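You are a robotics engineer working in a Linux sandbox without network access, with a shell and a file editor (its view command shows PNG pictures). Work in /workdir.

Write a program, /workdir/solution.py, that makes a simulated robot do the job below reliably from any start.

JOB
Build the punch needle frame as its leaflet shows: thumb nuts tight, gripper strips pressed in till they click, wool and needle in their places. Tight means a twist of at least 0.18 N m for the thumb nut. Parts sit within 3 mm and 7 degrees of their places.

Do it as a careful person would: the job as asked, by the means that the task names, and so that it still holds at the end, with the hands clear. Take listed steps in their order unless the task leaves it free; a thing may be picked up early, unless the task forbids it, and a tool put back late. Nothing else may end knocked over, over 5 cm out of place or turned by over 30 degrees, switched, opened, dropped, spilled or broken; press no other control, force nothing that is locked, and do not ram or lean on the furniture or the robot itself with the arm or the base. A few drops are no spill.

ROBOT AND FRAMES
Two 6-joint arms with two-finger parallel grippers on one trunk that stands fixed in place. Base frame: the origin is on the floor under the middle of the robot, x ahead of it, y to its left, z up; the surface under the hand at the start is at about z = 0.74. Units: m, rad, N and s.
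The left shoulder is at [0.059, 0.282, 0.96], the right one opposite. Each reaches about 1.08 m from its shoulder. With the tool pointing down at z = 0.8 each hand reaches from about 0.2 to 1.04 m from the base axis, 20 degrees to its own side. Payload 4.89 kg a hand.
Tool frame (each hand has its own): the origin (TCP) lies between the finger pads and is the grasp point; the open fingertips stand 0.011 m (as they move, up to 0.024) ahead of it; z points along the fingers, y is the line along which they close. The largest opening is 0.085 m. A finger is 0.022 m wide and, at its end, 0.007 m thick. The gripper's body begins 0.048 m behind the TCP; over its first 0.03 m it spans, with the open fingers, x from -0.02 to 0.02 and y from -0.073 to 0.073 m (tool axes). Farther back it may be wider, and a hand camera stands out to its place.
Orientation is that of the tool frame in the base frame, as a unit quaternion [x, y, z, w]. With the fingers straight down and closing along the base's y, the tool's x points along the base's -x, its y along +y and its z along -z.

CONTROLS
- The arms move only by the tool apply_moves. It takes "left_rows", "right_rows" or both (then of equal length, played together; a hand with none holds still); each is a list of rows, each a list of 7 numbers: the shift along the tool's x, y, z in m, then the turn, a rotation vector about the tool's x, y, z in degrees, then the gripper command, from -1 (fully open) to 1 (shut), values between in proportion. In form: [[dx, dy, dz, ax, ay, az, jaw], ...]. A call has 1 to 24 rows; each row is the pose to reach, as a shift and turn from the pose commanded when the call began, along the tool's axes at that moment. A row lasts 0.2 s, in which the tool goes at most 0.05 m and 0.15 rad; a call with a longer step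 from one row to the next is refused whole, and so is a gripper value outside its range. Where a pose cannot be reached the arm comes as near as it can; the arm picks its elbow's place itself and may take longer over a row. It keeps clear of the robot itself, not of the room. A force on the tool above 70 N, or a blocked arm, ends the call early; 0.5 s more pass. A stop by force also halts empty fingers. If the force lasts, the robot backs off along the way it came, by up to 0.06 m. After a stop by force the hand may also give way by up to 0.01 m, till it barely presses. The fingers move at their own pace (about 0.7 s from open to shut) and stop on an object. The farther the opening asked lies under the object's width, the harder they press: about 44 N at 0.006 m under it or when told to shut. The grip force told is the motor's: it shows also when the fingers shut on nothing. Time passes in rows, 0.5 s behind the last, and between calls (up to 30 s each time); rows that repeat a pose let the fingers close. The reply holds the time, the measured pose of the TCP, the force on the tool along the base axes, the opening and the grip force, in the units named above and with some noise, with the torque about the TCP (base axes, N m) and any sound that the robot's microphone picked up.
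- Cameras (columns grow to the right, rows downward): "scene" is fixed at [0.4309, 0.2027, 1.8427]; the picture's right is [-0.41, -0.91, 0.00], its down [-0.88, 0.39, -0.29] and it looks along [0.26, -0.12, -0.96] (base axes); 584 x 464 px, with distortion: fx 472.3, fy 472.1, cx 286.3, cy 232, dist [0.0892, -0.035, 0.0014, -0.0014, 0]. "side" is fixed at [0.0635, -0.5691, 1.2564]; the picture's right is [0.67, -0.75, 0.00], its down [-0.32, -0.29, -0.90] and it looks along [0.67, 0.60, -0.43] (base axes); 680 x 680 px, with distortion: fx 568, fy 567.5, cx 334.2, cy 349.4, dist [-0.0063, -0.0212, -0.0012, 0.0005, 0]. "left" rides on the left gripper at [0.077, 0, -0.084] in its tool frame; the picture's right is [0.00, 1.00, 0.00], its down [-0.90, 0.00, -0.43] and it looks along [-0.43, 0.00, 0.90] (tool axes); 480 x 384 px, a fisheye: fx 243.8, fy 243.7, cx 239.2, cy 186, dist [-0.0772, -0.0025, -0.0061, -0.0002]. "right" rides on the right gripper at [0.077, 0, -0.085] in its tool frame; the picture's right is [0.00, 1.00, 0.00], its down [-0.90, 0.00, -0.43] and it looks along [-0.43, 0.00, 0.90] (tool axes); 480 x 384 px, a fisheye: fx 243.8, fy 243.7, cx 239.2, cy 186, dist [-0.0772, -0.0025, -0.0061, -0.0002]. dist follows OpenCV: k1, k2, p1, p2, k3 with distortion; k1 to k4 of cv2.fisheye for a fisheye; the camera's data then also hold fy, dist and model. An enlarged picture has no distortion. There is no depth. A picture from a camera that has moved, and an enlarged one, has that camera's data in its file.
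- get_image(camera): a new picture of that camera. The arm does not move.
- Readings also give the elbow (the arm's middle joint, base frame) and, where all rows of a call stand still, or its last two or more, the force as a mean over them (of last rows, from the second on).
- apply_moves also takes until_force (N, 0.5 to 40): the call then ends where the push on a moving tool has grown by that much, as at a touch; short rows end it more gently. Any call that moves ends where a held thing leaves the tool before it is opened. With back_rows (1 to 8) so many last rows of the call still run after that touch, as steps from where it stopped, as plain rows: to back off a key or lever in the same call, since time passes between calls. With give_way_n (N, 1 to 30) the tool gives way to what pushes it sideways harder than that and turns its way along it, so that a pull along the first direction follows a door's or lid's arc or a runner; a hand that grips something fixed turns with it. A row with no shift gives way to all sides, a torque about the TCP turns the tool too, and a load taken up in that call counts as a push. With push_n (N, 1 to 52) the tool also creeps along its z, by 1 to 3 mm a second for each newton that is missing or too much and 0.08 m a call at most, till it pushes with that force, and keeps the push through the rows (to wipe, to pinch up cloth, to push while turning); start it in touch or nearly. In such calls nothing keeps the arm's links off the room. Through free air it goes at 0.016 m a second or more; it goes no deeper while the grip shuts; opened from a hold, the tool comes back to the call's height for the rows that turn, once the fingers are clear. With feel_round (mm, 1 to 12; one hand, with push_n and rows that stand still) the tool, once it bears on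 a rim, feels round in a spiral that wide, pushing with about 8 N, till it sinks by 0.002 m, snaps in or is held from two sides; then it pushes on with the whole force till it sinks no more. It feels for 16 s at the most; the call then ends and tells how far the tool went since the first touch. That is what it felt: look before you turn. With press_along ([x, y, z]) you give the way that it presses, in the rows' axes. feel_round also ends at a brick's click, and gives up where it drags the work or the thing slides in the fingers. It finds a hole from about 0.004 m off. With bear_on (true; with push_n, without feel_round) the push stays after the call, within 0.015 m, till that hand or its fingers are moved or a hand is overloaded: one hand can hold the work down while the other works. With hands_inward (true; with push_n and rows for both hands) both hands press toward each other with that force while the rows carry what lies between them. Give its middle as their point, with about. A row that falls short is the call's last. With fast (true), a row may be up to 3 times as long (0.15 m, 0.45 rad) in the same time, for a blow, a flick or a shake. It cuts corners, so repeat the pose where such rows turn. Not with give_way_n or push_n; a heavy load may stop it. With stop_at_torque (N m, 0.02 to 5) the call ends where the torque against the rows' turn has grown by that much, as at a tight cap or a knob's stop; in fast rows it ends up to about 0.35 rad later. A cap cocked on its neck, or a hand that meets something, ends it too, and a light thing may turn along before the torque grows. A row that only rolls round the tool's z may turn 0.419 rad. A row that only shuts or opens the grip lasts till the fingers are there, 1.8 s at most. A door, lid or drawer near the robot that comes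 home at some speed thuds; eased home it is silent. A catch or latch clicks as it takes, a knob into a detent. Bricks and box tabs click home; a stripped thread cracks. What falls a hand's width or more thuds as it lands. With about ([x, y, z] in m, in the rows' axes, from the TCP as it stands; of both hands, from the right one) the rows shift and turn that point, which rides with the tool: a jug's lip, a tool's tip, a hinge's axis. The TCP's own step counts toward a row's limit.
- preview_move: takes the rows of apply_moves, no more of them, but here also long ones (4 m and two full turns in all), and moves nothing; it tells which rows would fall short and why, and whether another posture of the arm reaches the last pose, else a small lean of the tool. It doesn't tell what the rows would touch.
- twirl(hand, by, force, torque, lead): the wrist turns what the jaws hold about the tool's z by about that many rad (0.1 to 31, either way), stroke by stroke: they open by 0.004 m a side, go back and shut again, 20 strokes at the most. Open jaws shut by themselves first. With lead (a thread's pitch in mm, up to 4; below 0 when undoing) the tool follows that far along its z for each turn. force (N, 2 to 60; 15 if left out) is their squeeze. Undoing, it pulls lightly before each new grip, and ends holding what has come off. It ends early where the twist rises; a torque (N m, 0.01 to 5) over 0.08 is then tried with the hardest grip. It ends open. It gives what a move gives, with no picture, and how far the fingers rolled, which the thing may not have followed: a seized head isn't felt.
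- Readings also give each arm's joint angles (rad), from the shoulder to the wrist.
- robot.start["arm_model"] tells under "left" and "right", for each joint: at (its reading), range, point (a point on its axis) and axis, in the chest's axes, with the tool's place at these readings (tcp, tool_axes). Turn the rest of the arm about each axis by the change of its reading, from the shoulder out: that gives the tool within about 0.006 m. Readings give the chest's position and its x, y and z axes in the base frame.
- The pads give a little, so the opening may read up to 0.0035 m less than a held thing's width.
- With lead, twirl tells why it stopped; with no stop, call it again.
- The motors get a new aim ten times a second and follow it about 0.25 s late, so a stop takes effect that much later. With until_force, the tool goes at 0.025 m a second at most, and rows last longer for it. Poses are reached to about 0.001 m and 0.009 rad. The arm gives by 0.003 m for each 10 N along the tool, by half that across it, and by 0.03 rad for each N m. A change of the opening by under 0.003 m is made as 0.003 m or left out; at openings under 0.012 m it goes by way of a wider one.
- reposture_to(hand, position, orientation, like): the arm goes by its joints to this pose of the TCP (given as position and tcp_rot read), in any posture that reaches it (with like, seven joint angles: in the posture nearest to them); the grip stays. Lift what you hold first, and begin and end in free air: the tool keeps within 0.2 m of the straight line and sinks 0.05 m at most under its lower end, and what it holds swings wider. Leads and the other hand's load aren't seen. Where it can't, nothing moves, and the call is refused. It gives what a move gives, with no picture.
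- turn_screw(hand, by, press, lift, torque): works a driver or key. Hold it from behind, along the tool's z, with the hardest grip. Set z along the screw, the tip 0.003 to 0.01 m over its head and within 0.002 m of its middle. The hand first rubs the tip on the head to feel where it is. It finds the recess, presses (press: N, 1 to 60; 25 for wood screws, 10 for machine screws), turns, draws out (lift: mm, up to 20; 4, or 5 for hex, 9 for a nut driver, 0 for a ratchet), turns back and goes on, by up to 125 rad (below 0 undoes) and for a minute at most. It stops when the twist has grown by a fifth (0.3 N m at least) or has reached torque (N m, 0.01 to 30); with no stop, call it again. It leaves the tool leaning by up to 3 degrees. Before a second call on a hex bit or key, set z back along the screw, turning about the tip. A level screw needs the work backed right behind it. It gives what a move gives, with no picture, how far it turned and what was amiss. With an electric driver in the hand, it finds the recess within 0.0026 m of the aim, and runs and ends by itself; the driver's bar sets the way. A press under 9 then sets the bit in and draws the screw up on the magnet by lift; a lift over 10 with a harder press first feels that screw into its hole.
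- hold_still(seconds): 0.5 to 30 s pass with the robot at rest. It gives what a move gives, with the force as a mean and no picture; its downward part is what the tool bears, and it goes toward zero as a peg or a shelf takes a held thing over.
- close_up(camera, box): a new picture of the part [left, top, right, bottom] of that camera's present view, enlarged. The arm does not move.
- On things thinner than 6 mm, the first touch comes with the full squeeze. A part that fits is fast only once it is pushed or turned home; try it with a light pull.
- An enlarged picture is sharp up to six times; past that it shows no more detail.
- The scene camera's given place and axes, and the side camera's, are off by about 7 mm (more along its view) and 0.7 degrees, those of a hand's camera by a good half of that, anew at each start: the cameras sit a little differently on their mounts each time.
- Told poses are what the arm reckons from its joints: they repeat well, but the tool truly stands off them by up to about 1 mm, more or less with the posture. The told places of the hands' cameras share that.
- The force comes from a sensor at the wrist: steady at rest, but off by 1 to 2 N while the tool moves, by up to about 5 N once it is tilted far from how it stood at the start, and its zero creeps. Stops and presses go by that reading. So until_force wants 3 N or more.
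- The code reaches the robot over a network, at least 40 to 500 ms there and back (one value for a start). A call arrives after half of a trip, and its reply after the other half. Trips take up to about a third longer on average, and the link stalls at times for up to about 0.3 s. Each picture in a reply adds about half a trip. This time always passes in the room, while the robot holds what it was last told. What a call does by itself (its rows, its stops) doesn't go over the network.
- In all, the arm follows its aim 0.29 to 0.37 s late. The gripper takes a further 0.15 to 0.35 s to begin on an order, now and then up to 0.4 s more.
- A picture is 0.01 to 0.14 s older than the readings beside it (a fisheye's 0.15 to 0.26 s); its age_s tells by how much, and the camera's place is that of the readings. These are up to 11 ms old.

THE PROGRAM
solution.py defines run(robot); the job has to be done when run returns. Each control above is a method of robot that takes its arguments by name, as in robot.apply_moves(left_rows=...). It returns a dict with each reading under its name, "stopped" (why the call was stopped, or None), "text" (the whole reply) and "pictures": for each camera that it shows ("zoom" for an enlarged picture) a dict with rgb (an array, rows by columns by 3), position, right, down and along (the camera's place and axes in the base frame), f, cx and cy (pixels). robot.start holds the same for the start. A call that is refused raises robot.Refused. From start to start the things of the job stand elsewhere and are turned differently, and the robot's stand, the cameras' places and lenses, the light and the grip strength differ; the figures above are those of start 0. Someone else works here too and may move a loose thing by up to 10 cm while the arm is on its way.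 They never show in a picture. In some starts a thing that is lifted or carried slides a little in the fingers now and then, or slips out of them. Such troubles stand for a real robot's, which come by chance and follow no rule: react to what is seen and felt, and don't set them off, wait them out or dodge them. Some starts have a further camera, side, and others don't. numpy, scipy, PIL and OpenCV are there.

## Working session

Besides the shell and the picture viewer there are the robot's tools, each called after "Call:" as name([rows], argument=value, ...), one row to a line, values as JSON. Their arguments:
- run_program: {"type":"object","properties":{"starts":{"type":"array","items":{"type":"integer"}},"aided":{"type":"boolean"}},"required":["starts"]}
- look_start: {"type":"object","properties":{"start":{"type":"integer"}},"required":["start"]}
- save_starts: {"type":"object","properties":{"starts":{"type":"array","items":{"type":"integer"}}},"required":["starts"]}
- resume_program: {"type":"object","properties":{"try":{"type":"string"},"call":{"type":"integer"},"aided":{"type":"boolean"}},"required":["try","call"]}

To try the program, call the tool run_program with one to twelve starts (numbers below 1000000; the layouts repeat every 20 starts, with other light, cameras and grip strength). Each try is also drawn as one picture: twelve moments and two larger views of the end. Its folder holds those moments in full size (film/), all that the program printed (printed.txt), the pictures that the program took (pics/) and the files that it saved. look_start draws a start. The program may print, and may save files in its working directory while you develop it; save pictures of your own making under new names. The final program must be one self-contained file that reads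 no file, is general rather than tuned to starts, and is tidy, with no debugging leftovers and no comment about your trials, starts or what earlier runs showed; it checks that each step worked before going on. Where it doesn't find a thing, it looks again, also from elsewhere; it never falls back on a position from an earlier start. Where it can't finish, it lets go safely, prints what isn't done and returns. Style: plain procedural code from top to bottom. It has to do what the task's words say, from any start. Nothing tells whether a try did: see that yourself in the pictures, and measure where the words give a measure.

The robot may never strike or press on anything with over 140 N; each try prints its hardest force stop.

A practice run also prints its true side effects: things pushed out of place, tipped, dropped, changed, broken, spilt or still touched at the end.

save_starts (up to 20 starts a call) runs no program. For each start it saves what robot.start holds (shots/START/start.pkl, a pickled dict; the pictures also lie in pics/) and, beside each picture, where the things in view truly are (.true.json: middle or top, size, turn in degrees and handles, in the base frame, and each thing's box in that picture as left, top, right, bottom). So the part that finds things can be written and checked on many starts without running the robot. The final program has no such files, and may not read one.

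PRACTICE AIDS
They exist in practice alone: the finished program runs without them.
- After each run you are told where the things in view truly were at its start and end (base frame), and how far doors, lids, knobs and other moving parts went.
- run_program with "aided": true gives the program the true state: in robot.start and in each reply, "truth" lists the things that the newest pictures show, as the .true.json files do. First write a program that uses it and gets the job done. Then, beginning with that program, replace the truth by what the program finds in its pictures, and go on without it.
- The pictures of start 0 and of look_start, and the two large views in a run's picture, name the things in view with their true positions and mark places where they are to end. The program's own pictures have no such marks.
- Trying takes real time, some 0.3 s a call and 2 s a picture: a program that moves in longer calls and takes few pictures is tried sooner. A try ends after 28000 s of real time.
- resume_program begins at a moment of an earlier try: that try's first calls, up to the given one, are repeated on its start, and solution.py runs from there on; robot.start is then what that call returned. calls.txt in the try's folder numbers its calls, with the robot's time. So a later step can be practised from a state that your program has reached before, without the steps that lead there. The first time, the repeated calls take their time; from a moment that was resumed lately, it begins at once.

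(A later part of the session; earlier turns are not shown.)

View /tmp/s.png

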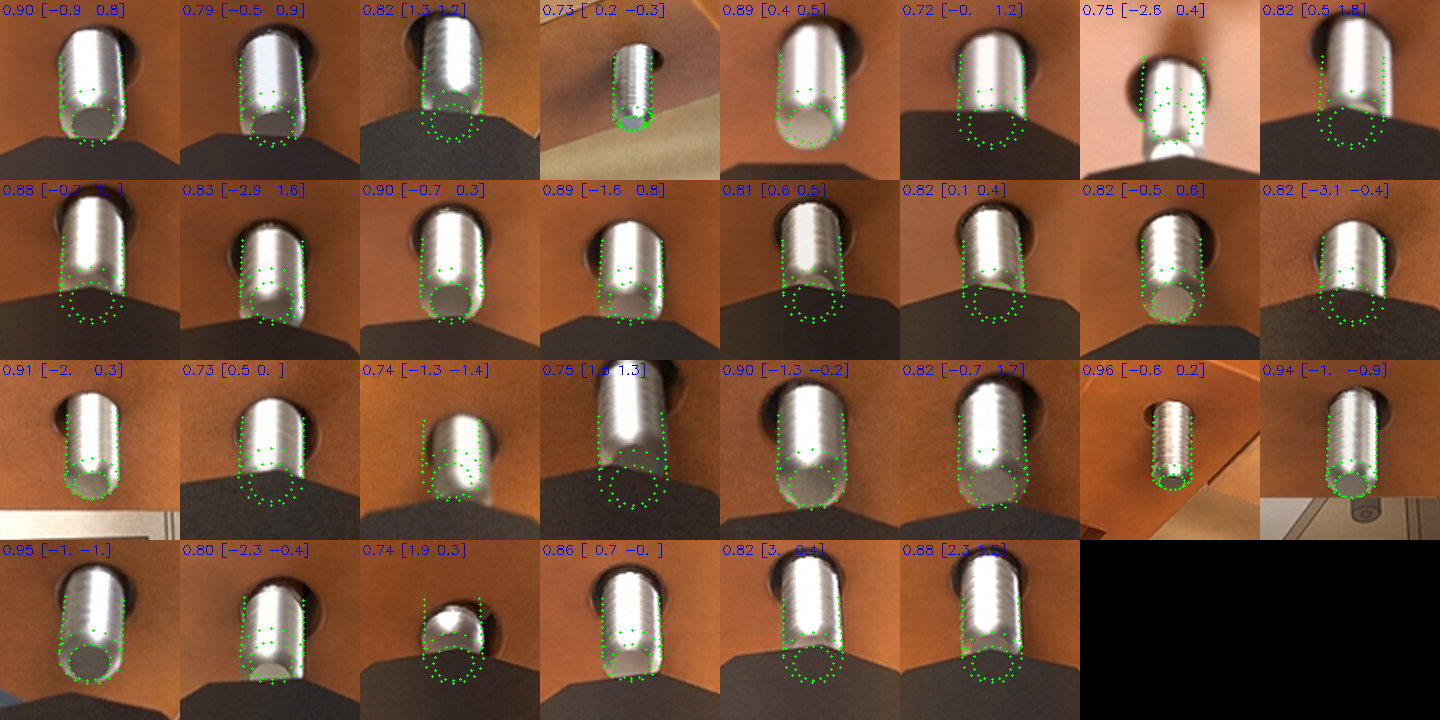

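```bash
cd /workdir && wc -l src/*.py && cat src/p0_shapes.py src/p1_arm.py
```

```text
  342 src/p0_shapes.py
  249 src/p1_arm.py
  562 src/p2_see.py
  247 src/p3_plan.py
  525 src/p4_job.py
 1925 total
"""Builds the punch needle frame of the leaflet with two arms, guided by the hand cameras.

Poses are 4 x 4 matrices in the robot's base frame. Every thing is a set of simple blocks, which
serve both to find it in a picture and to keep the hands clear of it.
"""
import itertools
from contextlib import suppress

import cv2
import numpy as np
from numpy.linalg import inv, norm
from scipy.optimize import least_squares, linprog
from scipy.spatial.transform import Rotation


class Setback(Exception):
    """A step did not come out as planned."""


# ---------------------------------------------------------------- geometry

def pose(place=(0, 0, 0), turn=(0, 0, 0)):
    T = np.eye(4)
    T[:3, :3] = Rotation.from_rotvec(turn).as_matrix()
    T[:3, 3] = place
    return T


def flat(x, y, z, yaw=0.0):
    return pose((x, y, z), (0, 0, yaw))


def put(T, points):
    return np.asarray(points, float) @ T[:3, :3].T + T[:3, 3]


def turn_of(T):
    return Rotation.from_matrix(T[..., :3, :3]).as_rotvec()


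def shifted(T, shift):
    T = T.copy()
    T[..., :3, 3] += shift
    return T


def turned(T, turn, about):
    """The pose after a turn (base axes) about a point."""
    return pose(about, turn) @ shifted(T, -np.asarray(about))


def unit(v):
    return v / np.maximum(norm(v, axis=-1, keepdims=True), 1e-12)


def grid(*axes):
    return np.stack(np.meshgrid(*axes, indexing="ij"), -1).reshape(-1, len(axes))


def box(length, width, bottom, top, x=0, y=0):
    """A block, from sizes in mm: its middle, its half sizes in m, and 0 for square."""
    return np.array([x, y, (bottom + top) / 2, length / 2, width / 2, (top - bottom) / 2, 0]) / 1000


def rod(across, bottom, top, x=0, y=0, tapering_to=None):
    """An upright round block: as a box, with the lower and upper radius, and 1 for round."""
    return box(across, tapering_to or across, bottom, top, x, y) + [0, 0, 0, 0, 0, 0, 1]


def lathe(*profile):
    """The round blocks of a turned part, from pairs of diameter and height in mm."""
    return [rod(d0, z0, z1, tapering_to=d1) for (d0, z0), (d1, z1) in zip(profile, profile[1:]) if z1 > z0]


def pack(bodies):
    """The blocks of (blocks, pose) pairs as arrays of middles, axes, half sizes and roundness."""
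    blocks = np.vstack([b for b, _ in bodies])
    half, is_round = blocks[:, 3:6].copy(), blocks[:, 6] > 0
    half[is_round, :2] = half[is_round, :2].mean(1, keepdims=True)
    return (np.vstack([put(T, b[:, :3]) for b, T in bodies]),
            np.vstack([np.tile(T[:3, :3], (len(b), 1, 1)) for b, T in bodies]), half, is_round)


def largest(triples):
    return np.maximum(np.maximum(triples[..., 0], triples[..., 1]), triples[..., 2])


def distances(packed, points):
    """How far each point lies outside each block; negative inside."""
    middle, axes, half, is_round = packed
    local = np.abs((points - middle[:, None]) @ axes)
    local[is_round, :, 0] = norm(local[is_round, :, :2], axis=-1)
    local[is_round, :, 1] = 0
    over = local - half[:, None]
    return np.sqrt(np.maximum(over, 0) ** 2 @ np.ones(3)) + np.minimum(largest(over), 0)


def near(packed, point, radius):
    keep = distances(packed, np.reshape(point, (1, 3)))[:, 0] < radius
    return tuple(a[keep] for a in packed)


def hidden(packed, points, eye, skin):
    """Which points the blocks, thinned by skin, hide from the eye."""
    middle, axes, half, is_round = packed
    half = np.maximum(half[:, None] - skin, 1e-5)
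    start, ray = (points - middle[:, None]) @ axes, (eye - points) @ axes + 1e-12
    a, b = (-half - start) / ray, (half - start) / ray
    enter, leave = np.minimum(a, b), np.maximum(a, b)
    s, r = start[is_round, :, :2], ray[is_round, :, :2]
    square = (r * r).sum(-1)
    mid = -(s * r).sum(-1) / square
    chord = np.sqrt(np.maximum(mid ** 2 - ((s * s).sum(-1) - half[is_round, :, 0] ** 2) / square, 0))
    enter[is_round, :, :2], leave[is_round, :, :2] = (mid - chord)[..., None], (mid + chord)[..., None]
    return (np.minimum(-largest(-leave), 1) > np.maximum(largest(enter), 0)).any(0)


def shell(block, spacing, inset=0.0):
    """Points on the faces of a block, moved inward by inset."""
    half = np.maximum(block[3:6] - inset, 1e-6)
    counts = np.ceil(2 * half / spacing - 0.01).astype(int) + 1
    points = grid(*[np.linspace(-1, 1, n) for n in counts])
    points = points[np.abs(points).max(1) == 1]
    if block[6]:
        rim = np.abs(points[:, :2]).max(1, keepdims=True)
        radius = np.interp(points[:, 2:], [-1, 1], half[:2])
        return block[:3] + np.c_[unit(points[:, :2]) * rim * radius, points[:, 2] * half[2]]
    return block[:3] + points * half


def stroke(a, b, spacing):
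    """Points along a straight edge, each with the edge's direction."""
    count = max(2, round(norm(b - a) / spacing))
    along = (np.arange(count)[:, None] + 0.5) / count
    return np.c_[a + along * (b - a), np.tile(unit(b - a), (count, 1))]


def block_edges(block, spacing):
    """Points, directions and outward directions along the edges of a block."""
    middle, half, found = block[:3], block[3:6], []
    if block[6]:
        for side, radius in zip((-1, 1), half[:2]):
            angles = np.linspace(0, 2 * np.pi, max(16, int(6.3 * radius / spacing)), endpoint=False)
            out = np.c_[np.cos(angles), np.sin(angles), 0 * angles]
            up = np.array([0, 0, side])
            found.append(np.c_[middle + radius * out + up * half[2], np.cross(up, out), out, 0 * out + up])
        return np.vstack(found)
    for axis, sign_v, sign_w in itertools.product(range(3), (-1, 1), (-1, 1)):
        u, v, w = np.roll(np.eye(3), -axis, 0) * [[1], [sign_v], [sign_w]]
        line = stroke(middle + (v + w - u) * half, middle + (v + w + u) * half, spacing)
        found.append(np.c_[line, np.tile(np.r_[v, w], (len(line), 1))])
    return np.vstack(found)


WOOD = ((0.03, -0.02, -0.25), (0.1, 0.14, 0.7))


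def model(solids, holes=(), tint=WOOD, folds=2, tumbles=(), rims=None):
    """A kind of thing. tint: its log red/green, blue/green and green against the base's wood,
    and their spreads. folds: in how many turns about its z it is the same. tumbles: how it may lie
    when upset. rims: the only edges of a smoothly turned part, as diameters and heights."""
    solids = np.array(solids)
    own = pack([(solids, np.eye(4))])
    hull = np.vstack([shell(b, 0.012) for b in solids])
    size = np.ptp(hull, axis=0).max()
    spacing = np.clip(size / 80, 0.0012, 0.003)
    edges = np.vstack([block_edges(b, spacing) for b in solids])
    for a, b in ((1, -1), (-1, 1)):
        beside = edges[:, :3] + 3e-4 * (a * edges[:, 6:9] + b * edges[:, 9:])
        edges = edges[distances(own, beside).min(0) > 0]
    if rims:
        edges = np.vstack([np.split(block_edges(rod(across, z, z), spacing), 2)[0] for across, z in rims])
    skin = np.vstack([shell(b, np.clip(size / 30, 0.003, 0.01 if size > 0.28 else 0.005)) for b in solids])
    skin = skin[norm(skin[:, None] - edges[:, :3], axis=-1).min(1) > 0.002]
    skin = skin[(distances(own, skin) < 1e-4).sum(0) <= 1]
    for hole in holes:
        rim = block_edges(hole, spacing / 2)
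        edges = np.vstack([edges, rim[np.abs(rim[:, 2] - hole[2]) > hole[5] - 1e-6]])
        skin = skin[distances(pack([(hole[None], np.eye(4))]), skin)[0] > 0.001]
    rests = []
    for turn in ((0, 0, 0), *tumbles):
        lying = put(pose(turn=turn), hull)
        low, high = lying.min(0), lying.max(0)
        rests.append(pose((*-(low + high)[:2] / 2, -low[2]), turn))
    return dict(solids=solids, own=own, hull=hull, balls=np.c_[hull, 0 * hull[:, 0]], size=size, spacing=spacing,
                edges=edges[:, :6], skin=skin, core=np.vstack([shell(b, size / 12, 0.0015) for b in solids]),
                tint=np.array(tint), folds=folds, rests=rests, middle=(hull.min(0) + hull.max(0)) / 2)


def tray(length, width, height):
    walls = [box(5, width, 0, height, x=s * (length - 5) / 2) for s in (-1, 1)]
    walls += [box(length - 10, 5, 0, height, y=s * (width - 5) / 2) for s in (-1, 1)]
    return model([box(length - 10, width - 10, 0, 6), *walls])


# ---------------------------------------------------------------- the kit

TABLE = 0.74
UP = np.array([0, 0, 1.0])
TOPPLED = ((0, np.pi / 2, 0),)
ROLLED = ((np.pi / 2, 0, 0), (np.pi, 0, 0))
CORNERS = [(x, y) for y in (85, -85) for x in (-147, 83)]
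SPINDLE_HOLE, NEEDLE_HOLDER = (135, 60), (135, -60)
SOCKETS = [("leg", flat(x, -0.085, 0.01)) for x in (-0.108, -0.036, 0.036, 0.108)]
SOCKETS += [("spindle", flat(0.1, 0.015, 0.009)), ("needle", flat(0.1, -0.03, 0.01))]
FIXTURES = ("base", "wide tray", "narrow tray")
TEAL = ((-0.6, 0.3, -0.5), (0.2, 0.14, 0.7))
KINDS = {
    "base": model([box(340, 220, -24, 0), rod(28, 0, 22, *NEEDLE_HOLDER)],
                  [box(20.7, 20.7, -18, 0, x, y) for x, y in CORNERS]
                  + [rod(10.5, -19, 0, *SPINDLE_HOLE), rod(10.5, 0, 22, *NEEDLE_HOLDER)],
                  tint=((0, 0, -0.1), (0.22, 0.25, 0.9)), folds=1),
    "wide tray": tray(310, 250, 15.5),
    "narrow tray": tray(342, 80.5, 14),
    "rack": model([box(260, 36, 6, 28, 0, -85), box(28, 28, 6, 28, 100, 15), box(28, 28, 6, 46, 100, -30)]),
    "leg": model([box(20, 20, 0, 18), box(26, 26, 18, 92), rod(6, 92, 126)],
                 tint=((0.12, -0.11, -0.3), (0.09, 0.13, 0.6)), folds=4, tumbles=TOPPLED),
    "spindle": model([rod(10, 0, 85)], tint=((0.08, 0.02, -0.95), (0.1, 0.16, 0.55)), folds=12, tumbles=TOPPLED),
    "long rail": model([box(260, 30, 0, 10), box(200, 30, 10, 20)],
                       [box(157, 13, 14, 20), rod(7.5, 0, 10, -115), rod(7.5, 0, 10, 115)],
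                       tint=((0.13, -0.1, -0.42), (0.09, 0.12, 0.6)), tumbles=ROLLED),
    "short rail": model([box(140, 30, 0, 10), box(200, 30, 10, 20)],
                        [box(96, 13, 14, 20), rod(7.5, 10, 20, -85), rod(7.5, 10, 20, 85)],
                        tint=((0.31, -0.22, -0.75), (0.11, 0.22, 0.6)), tumbles=ROLLED),
    "nut": model([rod(18, 0, 4), rod(27.6, 4, 16)], [rod(6.5, 0, 16)],
                 tint=((-0.12, 0.28, -1.15), (0.14, 0.2, 0.6)), folds=12, tumbles=ROLLED),
    "stud": model(lathe((6, 112.5), (6, 125), (4, 126)), tint=((0, 0, 0), (9, 9, 9)), rims=((6, 125), (4, 126))),
    "long strip": model([box(155, 12, 0, 14)], tint=TEAL, tumbles=ROLLED[:1]),
    "short strip": model([box(95, 12, 0, 14)], tint=TEAL, tumbles=ROLLED[:1]),
    "wool": model(lathe((46, 0), (54, 4), (54, 37), (44, 42)), [rod(13.7, 0, 42)],
                  tint=((0.57, -0.28, -0.65), (0.18, 0.28, 0.6)), folds=12, tumbles=TOPPLED),
    "needle": model(lathe((1.5, 0), (3.3, 6), (3.3, 22), (5, 22), (9.3, 26), (9.3, 35.5), (13.7, 35.5), (20.2, 41),
                          (18.7, 53), (21, 75), (17.9, 102), (20.3, 112.5), (13.6, 118.7)),
                    tint=((0.03, -0.9, -0.05), (0.13, 0.42, 0.6)), folds=12, tumbles=TOPPLED, rims=[(13.6, 118.7)]),
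}

# ---------------------------------------------------------------- what is known of the room

things, lost = [], []


def add(name, T):
    """A new thing. hand and grip tell who holds it and how, origin where it was taken from; seat is
    its pose on the base once it is mounted, ideal the pose that it is meant to have there.
    A stray was found by a search, and may be a mistake as long as it has not been held."""
    things.append(dict(name=name, kind=KINDS[name], pose=T, hand=None, grip=None, seat=None, ideal=None,
                       origin=T, trouble=0, stray=False))
    return things[-1]


def forget(thing):
    things[:] = [t for t in things if t is not thing]


def lose(thing):
    """Notes that a part is no longer where it was thought to be."""
    forget(thing)
    lost.append(thing)


def named(*names):
    return [t for t in things if t["name"] in names]


def riders(thing):
    """What is mounted on a thing."""
    return [t for t in things if t["seat"] is not None] if thing["name"] == "base" else []


def move(thing, T):
    thing["pose"] = T
    for rider in riders(thing):
        rider["pose"] = T @ rider["seat"]


def held_by(hand):
    return next((t for t in things if t["hand"] == hand), None)


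def middle_of(thing):
    return put(thing["pose"], thing["kind"]["middle"])


def length_of(thing):
    """The level direction in which a thing lies; for one that stands, straight ahead."""
    length = thing["pose"][:3, 2 if thing["kind"]["folds"] > 2 else 0]
    return unit(length * [1, 1, 0] * np.copysign(1, length[0])) if abs(length[2]) < 0.7 else np.array([1.0, 0, 0])


def obstacles(left_out=None, more=()):
    """The table, the leaflet that leans behind the base, and the things that are not held."""
    bodies = [(box(4000, 4000, -100, 0)[None], flat(0, 0, TABLE)), *more]
    for base in named("base"):
        bodies.append((box(560, 20, 0, 320, y=10)[None], base["pose"] @ pose((0, 0.13, -0.024), (-0.47, 0, 0))))
    return pack(bodies + [(t["kind"]["solids"], t["pose"]) for t in things if not t["hand"] and t is not left_out])


def is_over(fixture, points):
    slab = fixture["kind"]["solids"][0]
    return (np.abs(put(inv(fixture["pose"]), points)[..., :2]) < slab[3:5]).all(-1)


def floor_at(points):
    """The height of the table, tray floor or base under each point."""
    heights = np.full(len(points), TABLE)
    for fixture in named(*FIXTURES):
        heights[is_over(fixture, np.c_[points[:, :2], heights])] = TABLE + 2 * fixture["kind"]["solids"][0, 5]
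    return heights


def top_at(points, reach):
    """The height of the highest thing within reach of each point, studs and other thin parts aside."""
    middle, axes, half, is_round = pack([(t["kind"]["solids"], t["pose"]) for t in things if not t["hand"]])
    tops = (middle[:, 2] + (np.abs(axes[:, 2]) * half).sum(1)) * (half[:, 0] > 0.006)
    is_near = distances((middle * [1, 1, 0], axes, half, is_round), points * [1, 1, 0]) < reach
    return (tops[:, None] * is_near).max(0)


def come_to_rest(kind, T):
    """The pose of a thing that is laid, as at T, on whatever there is at about that height or below."""
    points, middle = put(T, np.vstack([kind["hull"], kind["edges"][::2, :3]])), put(T, kind["middle"])
    packed, ground = near(obstacles(), middle, kind["size"]), floor_at(points)
    for height in np.arange(TABLE + 0.007, points[:, 2].min() + 0.045, 0.002) if len(packed[0]) else ():
        ground[distances(packed, np.c_[points[:, :2], 0 * ground + height]).min(0) < 0] = height + 0.001
    arms = np.c_[0 * ground + 1, (points - middle)[:, :2]]
    lift, dx, dy = linprog([1, 0, 0], -arms, points[:, 2] - ground, bounds=[(-1, 1), (-0.5, 0.5), (-0.5, 0.5)]).x
    return shifted(turned(T, (dy, -dx, 0), middle), lift * UP)


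def sunk_in(thing, other):
    """How much of a thing would lie inside another."""
    points = put(inv(other["pose"]) @ thing["pose"], thing["kind"]["core"])
    return (distances(other["kind"]["own"], points).min(0) < 0).mean()


def has_room(thing):
    """Whether a thing can be where it seems to be, beside the things that are known."""
    in_socket = thing["pose"][2, 2] > 0.9 and thing["name"] in dict(SOCKETS)
    return all(max(sunk_in(thing, t), sunk_in(t, thing)) < 0.2 for t in things
               if t is not thing and not (in_socket and t["name"] == "rack"))


# ---------------------------------------------------------------- the arms

HANDS = {"left": 1, "right": -1}
OTHER = {"left": "right", "right": "left"}
DOWN = pose(turn=(0, np.pi, 0))
LEANS = [(0, 0, 0)] + [(size * np.cos(a), size * np.sin(a), 0) for size in (0.2, 0.4, 0.6) for a in np.arange(8) * np.pi / 4]
WIDEST, GIVE = 0.085, 0.0003
link, readings, tool, aim, jaws, clicks = {}, {}, {}, {}, {}, []


def note(reply):
    """Takes in the readings of a reply; held things move with their hands."""
    readings.update(reply)
    for hand in HANDS:
        turn = Rotation.from_quat(readings[hand + "_tcp_rot"]).as_rotvec()
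        tool[hand] = pose(readings[hand + "_position"], turn)
        if "snap" in str(reply.get("heard")):
            clicks.append(tool[hand][:3, 3])
    for thing in things:
        if thing["hand"]:
            thing["pose"] = tool[thing["hand"]] @ thing["grip"]
    return reply


def clicked(thing):
    """Whether it is a strip, and a click has been heard while a hand worked there."""
    return "strip" in thing["name"] and any(norm(click - middle_of(thing)) < 0.075 for click in clicks)


def call(control, **arguments):
    try:
        return note(getattr(link["robot"], control)(**arguments))
    except link["robot"].Refused as refusal:
        raise Setback(f"{control} was refused: {refusal}")


def posture(hand, poses):
    """For tool poses: the reach to spare, the last joint's angle, the arm's heading, and points
    along wrist and forearm. The spare reach is negative where a joint would near its limit."""
    side, z = HANDS[hand], poses[:, :3, 2]
    shoulder = np.array([0.06, 0.42 * side, 0.96])
    wrist = poses[:, :3, 3] - 0.242 * z
    out = wrist - shoulder
    radius = norm(out[:, :2], axis=1)
    heading = np.arctan2(out[:, 1], out[:, 0]) + side * np.arcsin(0.1336 / np.maximum(radius, 0.14))
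    across = np.c_[-np.sin(heading), np.cos(heading), 0 * heading]
    ahead = unit(np.cross(z, across))
    knuckle = wrist - 0.0997 * ahead
    forearm = knuckle + 0.1336 * side * across
    stretch = norm(forearm - shoulder, axis=1)
    roll = np.arctan2(-(poses[:, :3, 0] * np.cross(z, ahead)).sum(1), -(poses[:, :3, 0] * ahead).sum(1))
    sound = ((np.abs(roll) < 2.95) & (np.abs((z * across).sum(1)) < 0.93) & (stretch > 0.27)
             & (radius > 0.25) & (np.abs(heading) < 1.7) & (ahead[:, 2] > -0.9))
    joints = np.stack([wrist + 0.08 * z, wrist, knuckle, forearm], 1)
    return np.where(sound, 0.8155 - stretch, -1), roll, heading, joints


def fingertip(opening):
    """How far the fingertips stand ahead of the TCP."""
    return 0.011 + 0.935 * (np.sqrt(0.05715 ** 2 - (opening / 2 - 0.0049) ** 2) - 0.043)


def gripper(opening):
    """The gripper's blocks in the tool frame: fingertips, fingers, knuckles, then palm, body and camera."""
    gap, tip = opening * 500, fingertip(opening) * 1000
    pairs = [(22, 7, tip - 6, tip, gap + 3.5), (22, 13, tip - 40, tip - 6, gap + 6.5),
             (39, 30, tip - 58, tip - 38, gap + 16), (39, 50, -90, tip - 58, 40 + gap / 5)]
    return np.array([box(*pair[:4], y=side * pair[4]) for pair in pairs for side in (-1, 1)]
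                    + [box(40, 50, -70, -48), box(60, 75, -100, -62), rod(80, -170, -100),
                       box(34, 30, -115, -75, 83), box(50, 40, -125, -105, 50), box(24, 40, -120, -75, -48)])


def gripper_balls(opening, known={}):
    """The gripper as balls in the tool frame: rows of x, y, z and radius."""
    key = round(opening * 2000)
    if key not in known:
        sizes = [(0.005, 0.0008)] * 2 + [(0.008, 0.0025)] * 2 + [(0.018, 0.009)] * 4 + [(0.008, 0.004)] + [(0.024, 0.012)] * 5
        shells = [(shell(block, *size), size[1]) for block, size in zip(gripper(key / 2000), sizes)]
        known[key] = np.vstack([np.c_[points, np.full(len(points), radius)] for points, radius in shells])
    return known[key]


def clearance(packed, T, balls, enough):
    """The least gap between balls that ride at pose T and the blocks, up to enough."""
    points, least = put(T, balls[:, :3]), enough
    middle = points.mean(0)
    packed = near(packed, middle, (norm(points - middle, axis=1) + balls[:, 3]).max() + enough)
    if len(packed[0]):
        least = min(least, (distances(packed, points) - balls[:, 3]).min())
    return least


def arm_clearance(packed, joints):
    return distances(packed, joints.reshape(-1, 3)).min(0).reshape(len(joints), -1).min(1) - 0.06


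def hand_balls(hand):
    """The hand as it is now, with what it holds."""
    balls, load = gripper_balls(readings[hand + "_opening"]), held_by(hand)
    if load:
        points = put(load["grip"], load["kind"]["hull"])
        balls = np.vstack([balls, np.c_[points, np.full(len(points), 0.002)]])
    return balls


def slide(start, end, step):
    """Poses along a straight line and the shortest turn."""
    turn, shift = turn_of(end @ inv(start)), end[:3, 3] - start[:3, 3]
    count = int(max(norm(shift) / step, norm(turn) / 0.1)) + 1
    return [shifted(turned(start, turn * k / count, start[:3, 3]), shift * k / count) for k in range(1, count + 1)]


def glide(hand, start, end, step):
    """Poses along a straight line, turning the way round that keeps the wrist within its range."""
    _, roll, heading, _ = posture(hand, np.array([start, end]))
    ends = []
    for T in (start, end):
        lean = unit(np.cross(-UP, T[:3, 2])) * np.arccos(np.clip(-T[2, 2], -1, 1))
        level = pose(turn=-lean) @ T @ DOWN
        ends.append(np.r_[T[:3, 3], lean, np.arctan2(level[1, 0], level[0, 0])])
    change = ends[1] - ends[0]
    change[6] += 2 * np.pi * round((np.diff(heading - roll)[0] - change[6]) / (2 * np.pi))
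    count = int(max(norm(change[:3]) / step, (norm(change[3:6]) + abs(change[6])) / 0.135)) + 1
    steps = [ends[0] + change * k / count for k in range(1, count + 1)]
    return [pose(s[:3], s[3:6]) @ flat(0, 0, 0, s[6]) @ DOWN for s in steps]


def rows(hand, poses):
    steps = inv(aim[hand]) @ np.array(poses)
    jaw = np.full(len(steps), np.clip(1 - 2 * jaws[hand] / WIDEST, -1, 1))
    return {hand + "_rows": np.c_[steps[:, :3, 3], np.degrees(turn_of(steps)), jaw].tolist()}


def apart(a, b):
    """The distance and the angle between two poses."""
    return norm(a[:3, 3] - b[:3, 3]), norm(turn_of(a @ inv(b)))


def holds(hand, thing):
    return readings[hand + "_opening"] > thing["width"] - 0.0055 and readings[hand + "_grip_force"] > 3


def steer(hand, poses, **options):
    """Sends the hand through the poses and checks its load; returns why it was stopped, if it was."""
    stopped, load = call("apply_moves", **rows(hand, poses), **options)["stopped"], held_by(hand)
    if load and not holds(hand, load):
        aim[hand] = tool[hand]
        lose(load)
        raise Setback(f"the {load['name']} has slipped out")
    return stopped


def follow(hand, poses):
    """Moves through free air and comes to rest."""
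    poses = list(poses) + [poses[-1]]
    for first in range(0, len(poses), 22):
        stretch = poses[first:first + 22]
        stopped = steer(hand, stretch)
        aim[hand] = stretch[-1]
        off, askew = apart(aim[hand], tool[hand])
        if stopped or off > 0.0015 or askew > 0.015:
            aim[hand] = tool[hand]
        if stopped or off > 0.015 or askew > 0.1:
            raise Setback(f"the {hand} hand did not get through: {stopped or 'it fell short'}")


def feel(hand, shift, force=5.0, step=0.005):
    """Moves in a straight line until something is touched; returns the length that was left."""
    start, way = aim[hand], unit(shift)
    poses = slide(start, shifted(start, shift), max(step, norm(shift) / 23))
    if not steer(hand, poses, until_force=force):
        aim[hand] = poses[-1]
        return 0.0
    gone = (tool[hand] - start)[:3, 3] @ way
    aim[hand] = shifted(start, gone * way)
    return max(norm(shift) - gone, 1e-4)


def rise(hand, height):
    """Lifts the hand by feel; False if something holds it down."""
    return feel(hand, height * UP, 8) == 0


def press(hand, force, seconds, shift=(0, 0, 0), **options):
    """Presses straight down with that force, moving by shift meanwhile, then eases off."""
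    shares = np.clip(np.linspace(-0.4, 1, round(seconds * 5)), 0, 1)
    poses = [shifted(aim[hand], share * np.array(shift)) for share in shares]
    stopped = steer(hand, poses, push_n=force, press_along=(-aim[hand][2, :3]).tolist(), **options)
    bearing = shifted(aim[hand], (tool[hand] - aim[hand])[:3, 3])
    aim[hand] = bearing
    if not stopped:
        aim[hand] = shifted(bearing, -GIVE * readings[hand + "_contact_force"][2] * UP)
        follow(hand, [bearing])


def set_jaws(hand, opening):
    jaws[hand] = opening
    if call("apply_moves", **rows(hand, [aim[hand]] * 2))["stopped"]:
        aim[hand] = tool[hand]
    return readings[hand + "_opening"]


def ways_to(hand, goal):
    """Ways to the goal that rise, cross and sink again: the lowest first."""
    start, step = aim[hand], 0.022 if held_by(hand) else 0.04
    shoulder = np.array([0.06, 0.42 * HANDS[hand], 0.96])
    for height in np.arange(min(start[2, 3], goal[2, 3]), 1.25, 0.02):
        for inward in (0, 0.03, 0.08):
            tops = []
            for T in (start, goal):
                rise = max(height - T[2, 3], 0)
                back = unit((shoulder - T[:3, 3]) * [1, 1, 0]) * min(inward, rise)
                tops.append(shifted(T, rise * UP + back))
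            yield slide(start, tops[0], 0.75 * step), glide(hand, *tops, step), slide(tops[1], goal, 0.75 * step)


def hand_bodies(hand):
    """The hand and what it holds, as blocks with their poses."""
    loads = [(t["kind"]["solids"], t["pose"]) for t in things if t["hand"] == hand]
    return [(gripper(readings[hand + "_opening"]), tool[hand])] + loads


def travel(hand, goal, alone=True):
    """Takes the hand, with its load, to the goal by a way that is clear and within reach."""
    if alone:
        park(OTHER[hand])
    packed, balls = obstacles(more=hand_bodies(OTHER[hand])), hand_balls(hand)
    at_ends = [clearance(packed, T, balls, 0.012) - 0.002 for T in (aim[hand], goal)]
    for up, across, down in ways_to(hand, goal):
        way = np.array([aim[hand], *up, *across, *down])
        spare, roll, _, joints = posture(hand, way)
        if spare.min() < min(spare[0], 0) or np.abs(np.diff(roll)).max() > 1:
            continue
        if arm_clearance(packed, joints).min() < 0:
            continue
        stages = (([up[-1], *across], 0.012), ([aim[hand], *up], at_ends[0]), ([across[-1], *down], at_ends[1]))
        if all(clearance(packed, T, balls, needed) >= needed for poses, needed in stages
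               for a, b in zip(poses, poses[1:]) for T in slide(a, b, 0.014)):
            moving = [b for a, b in zip(way, way[1:]) if sum(apart(a, b)) > 1e-6]
            return follow(hand, moving or [goal])
    raise Setback(f"the {hand} hand has no clear way")


def park(hand):
    resting = flat(0.38, 0.56 * HANDS[hand], 1.1) @ DOWN
    if apart(aim[hand], resting)[0] > 0.02:
        travel(hand, resting, alone=False)
```

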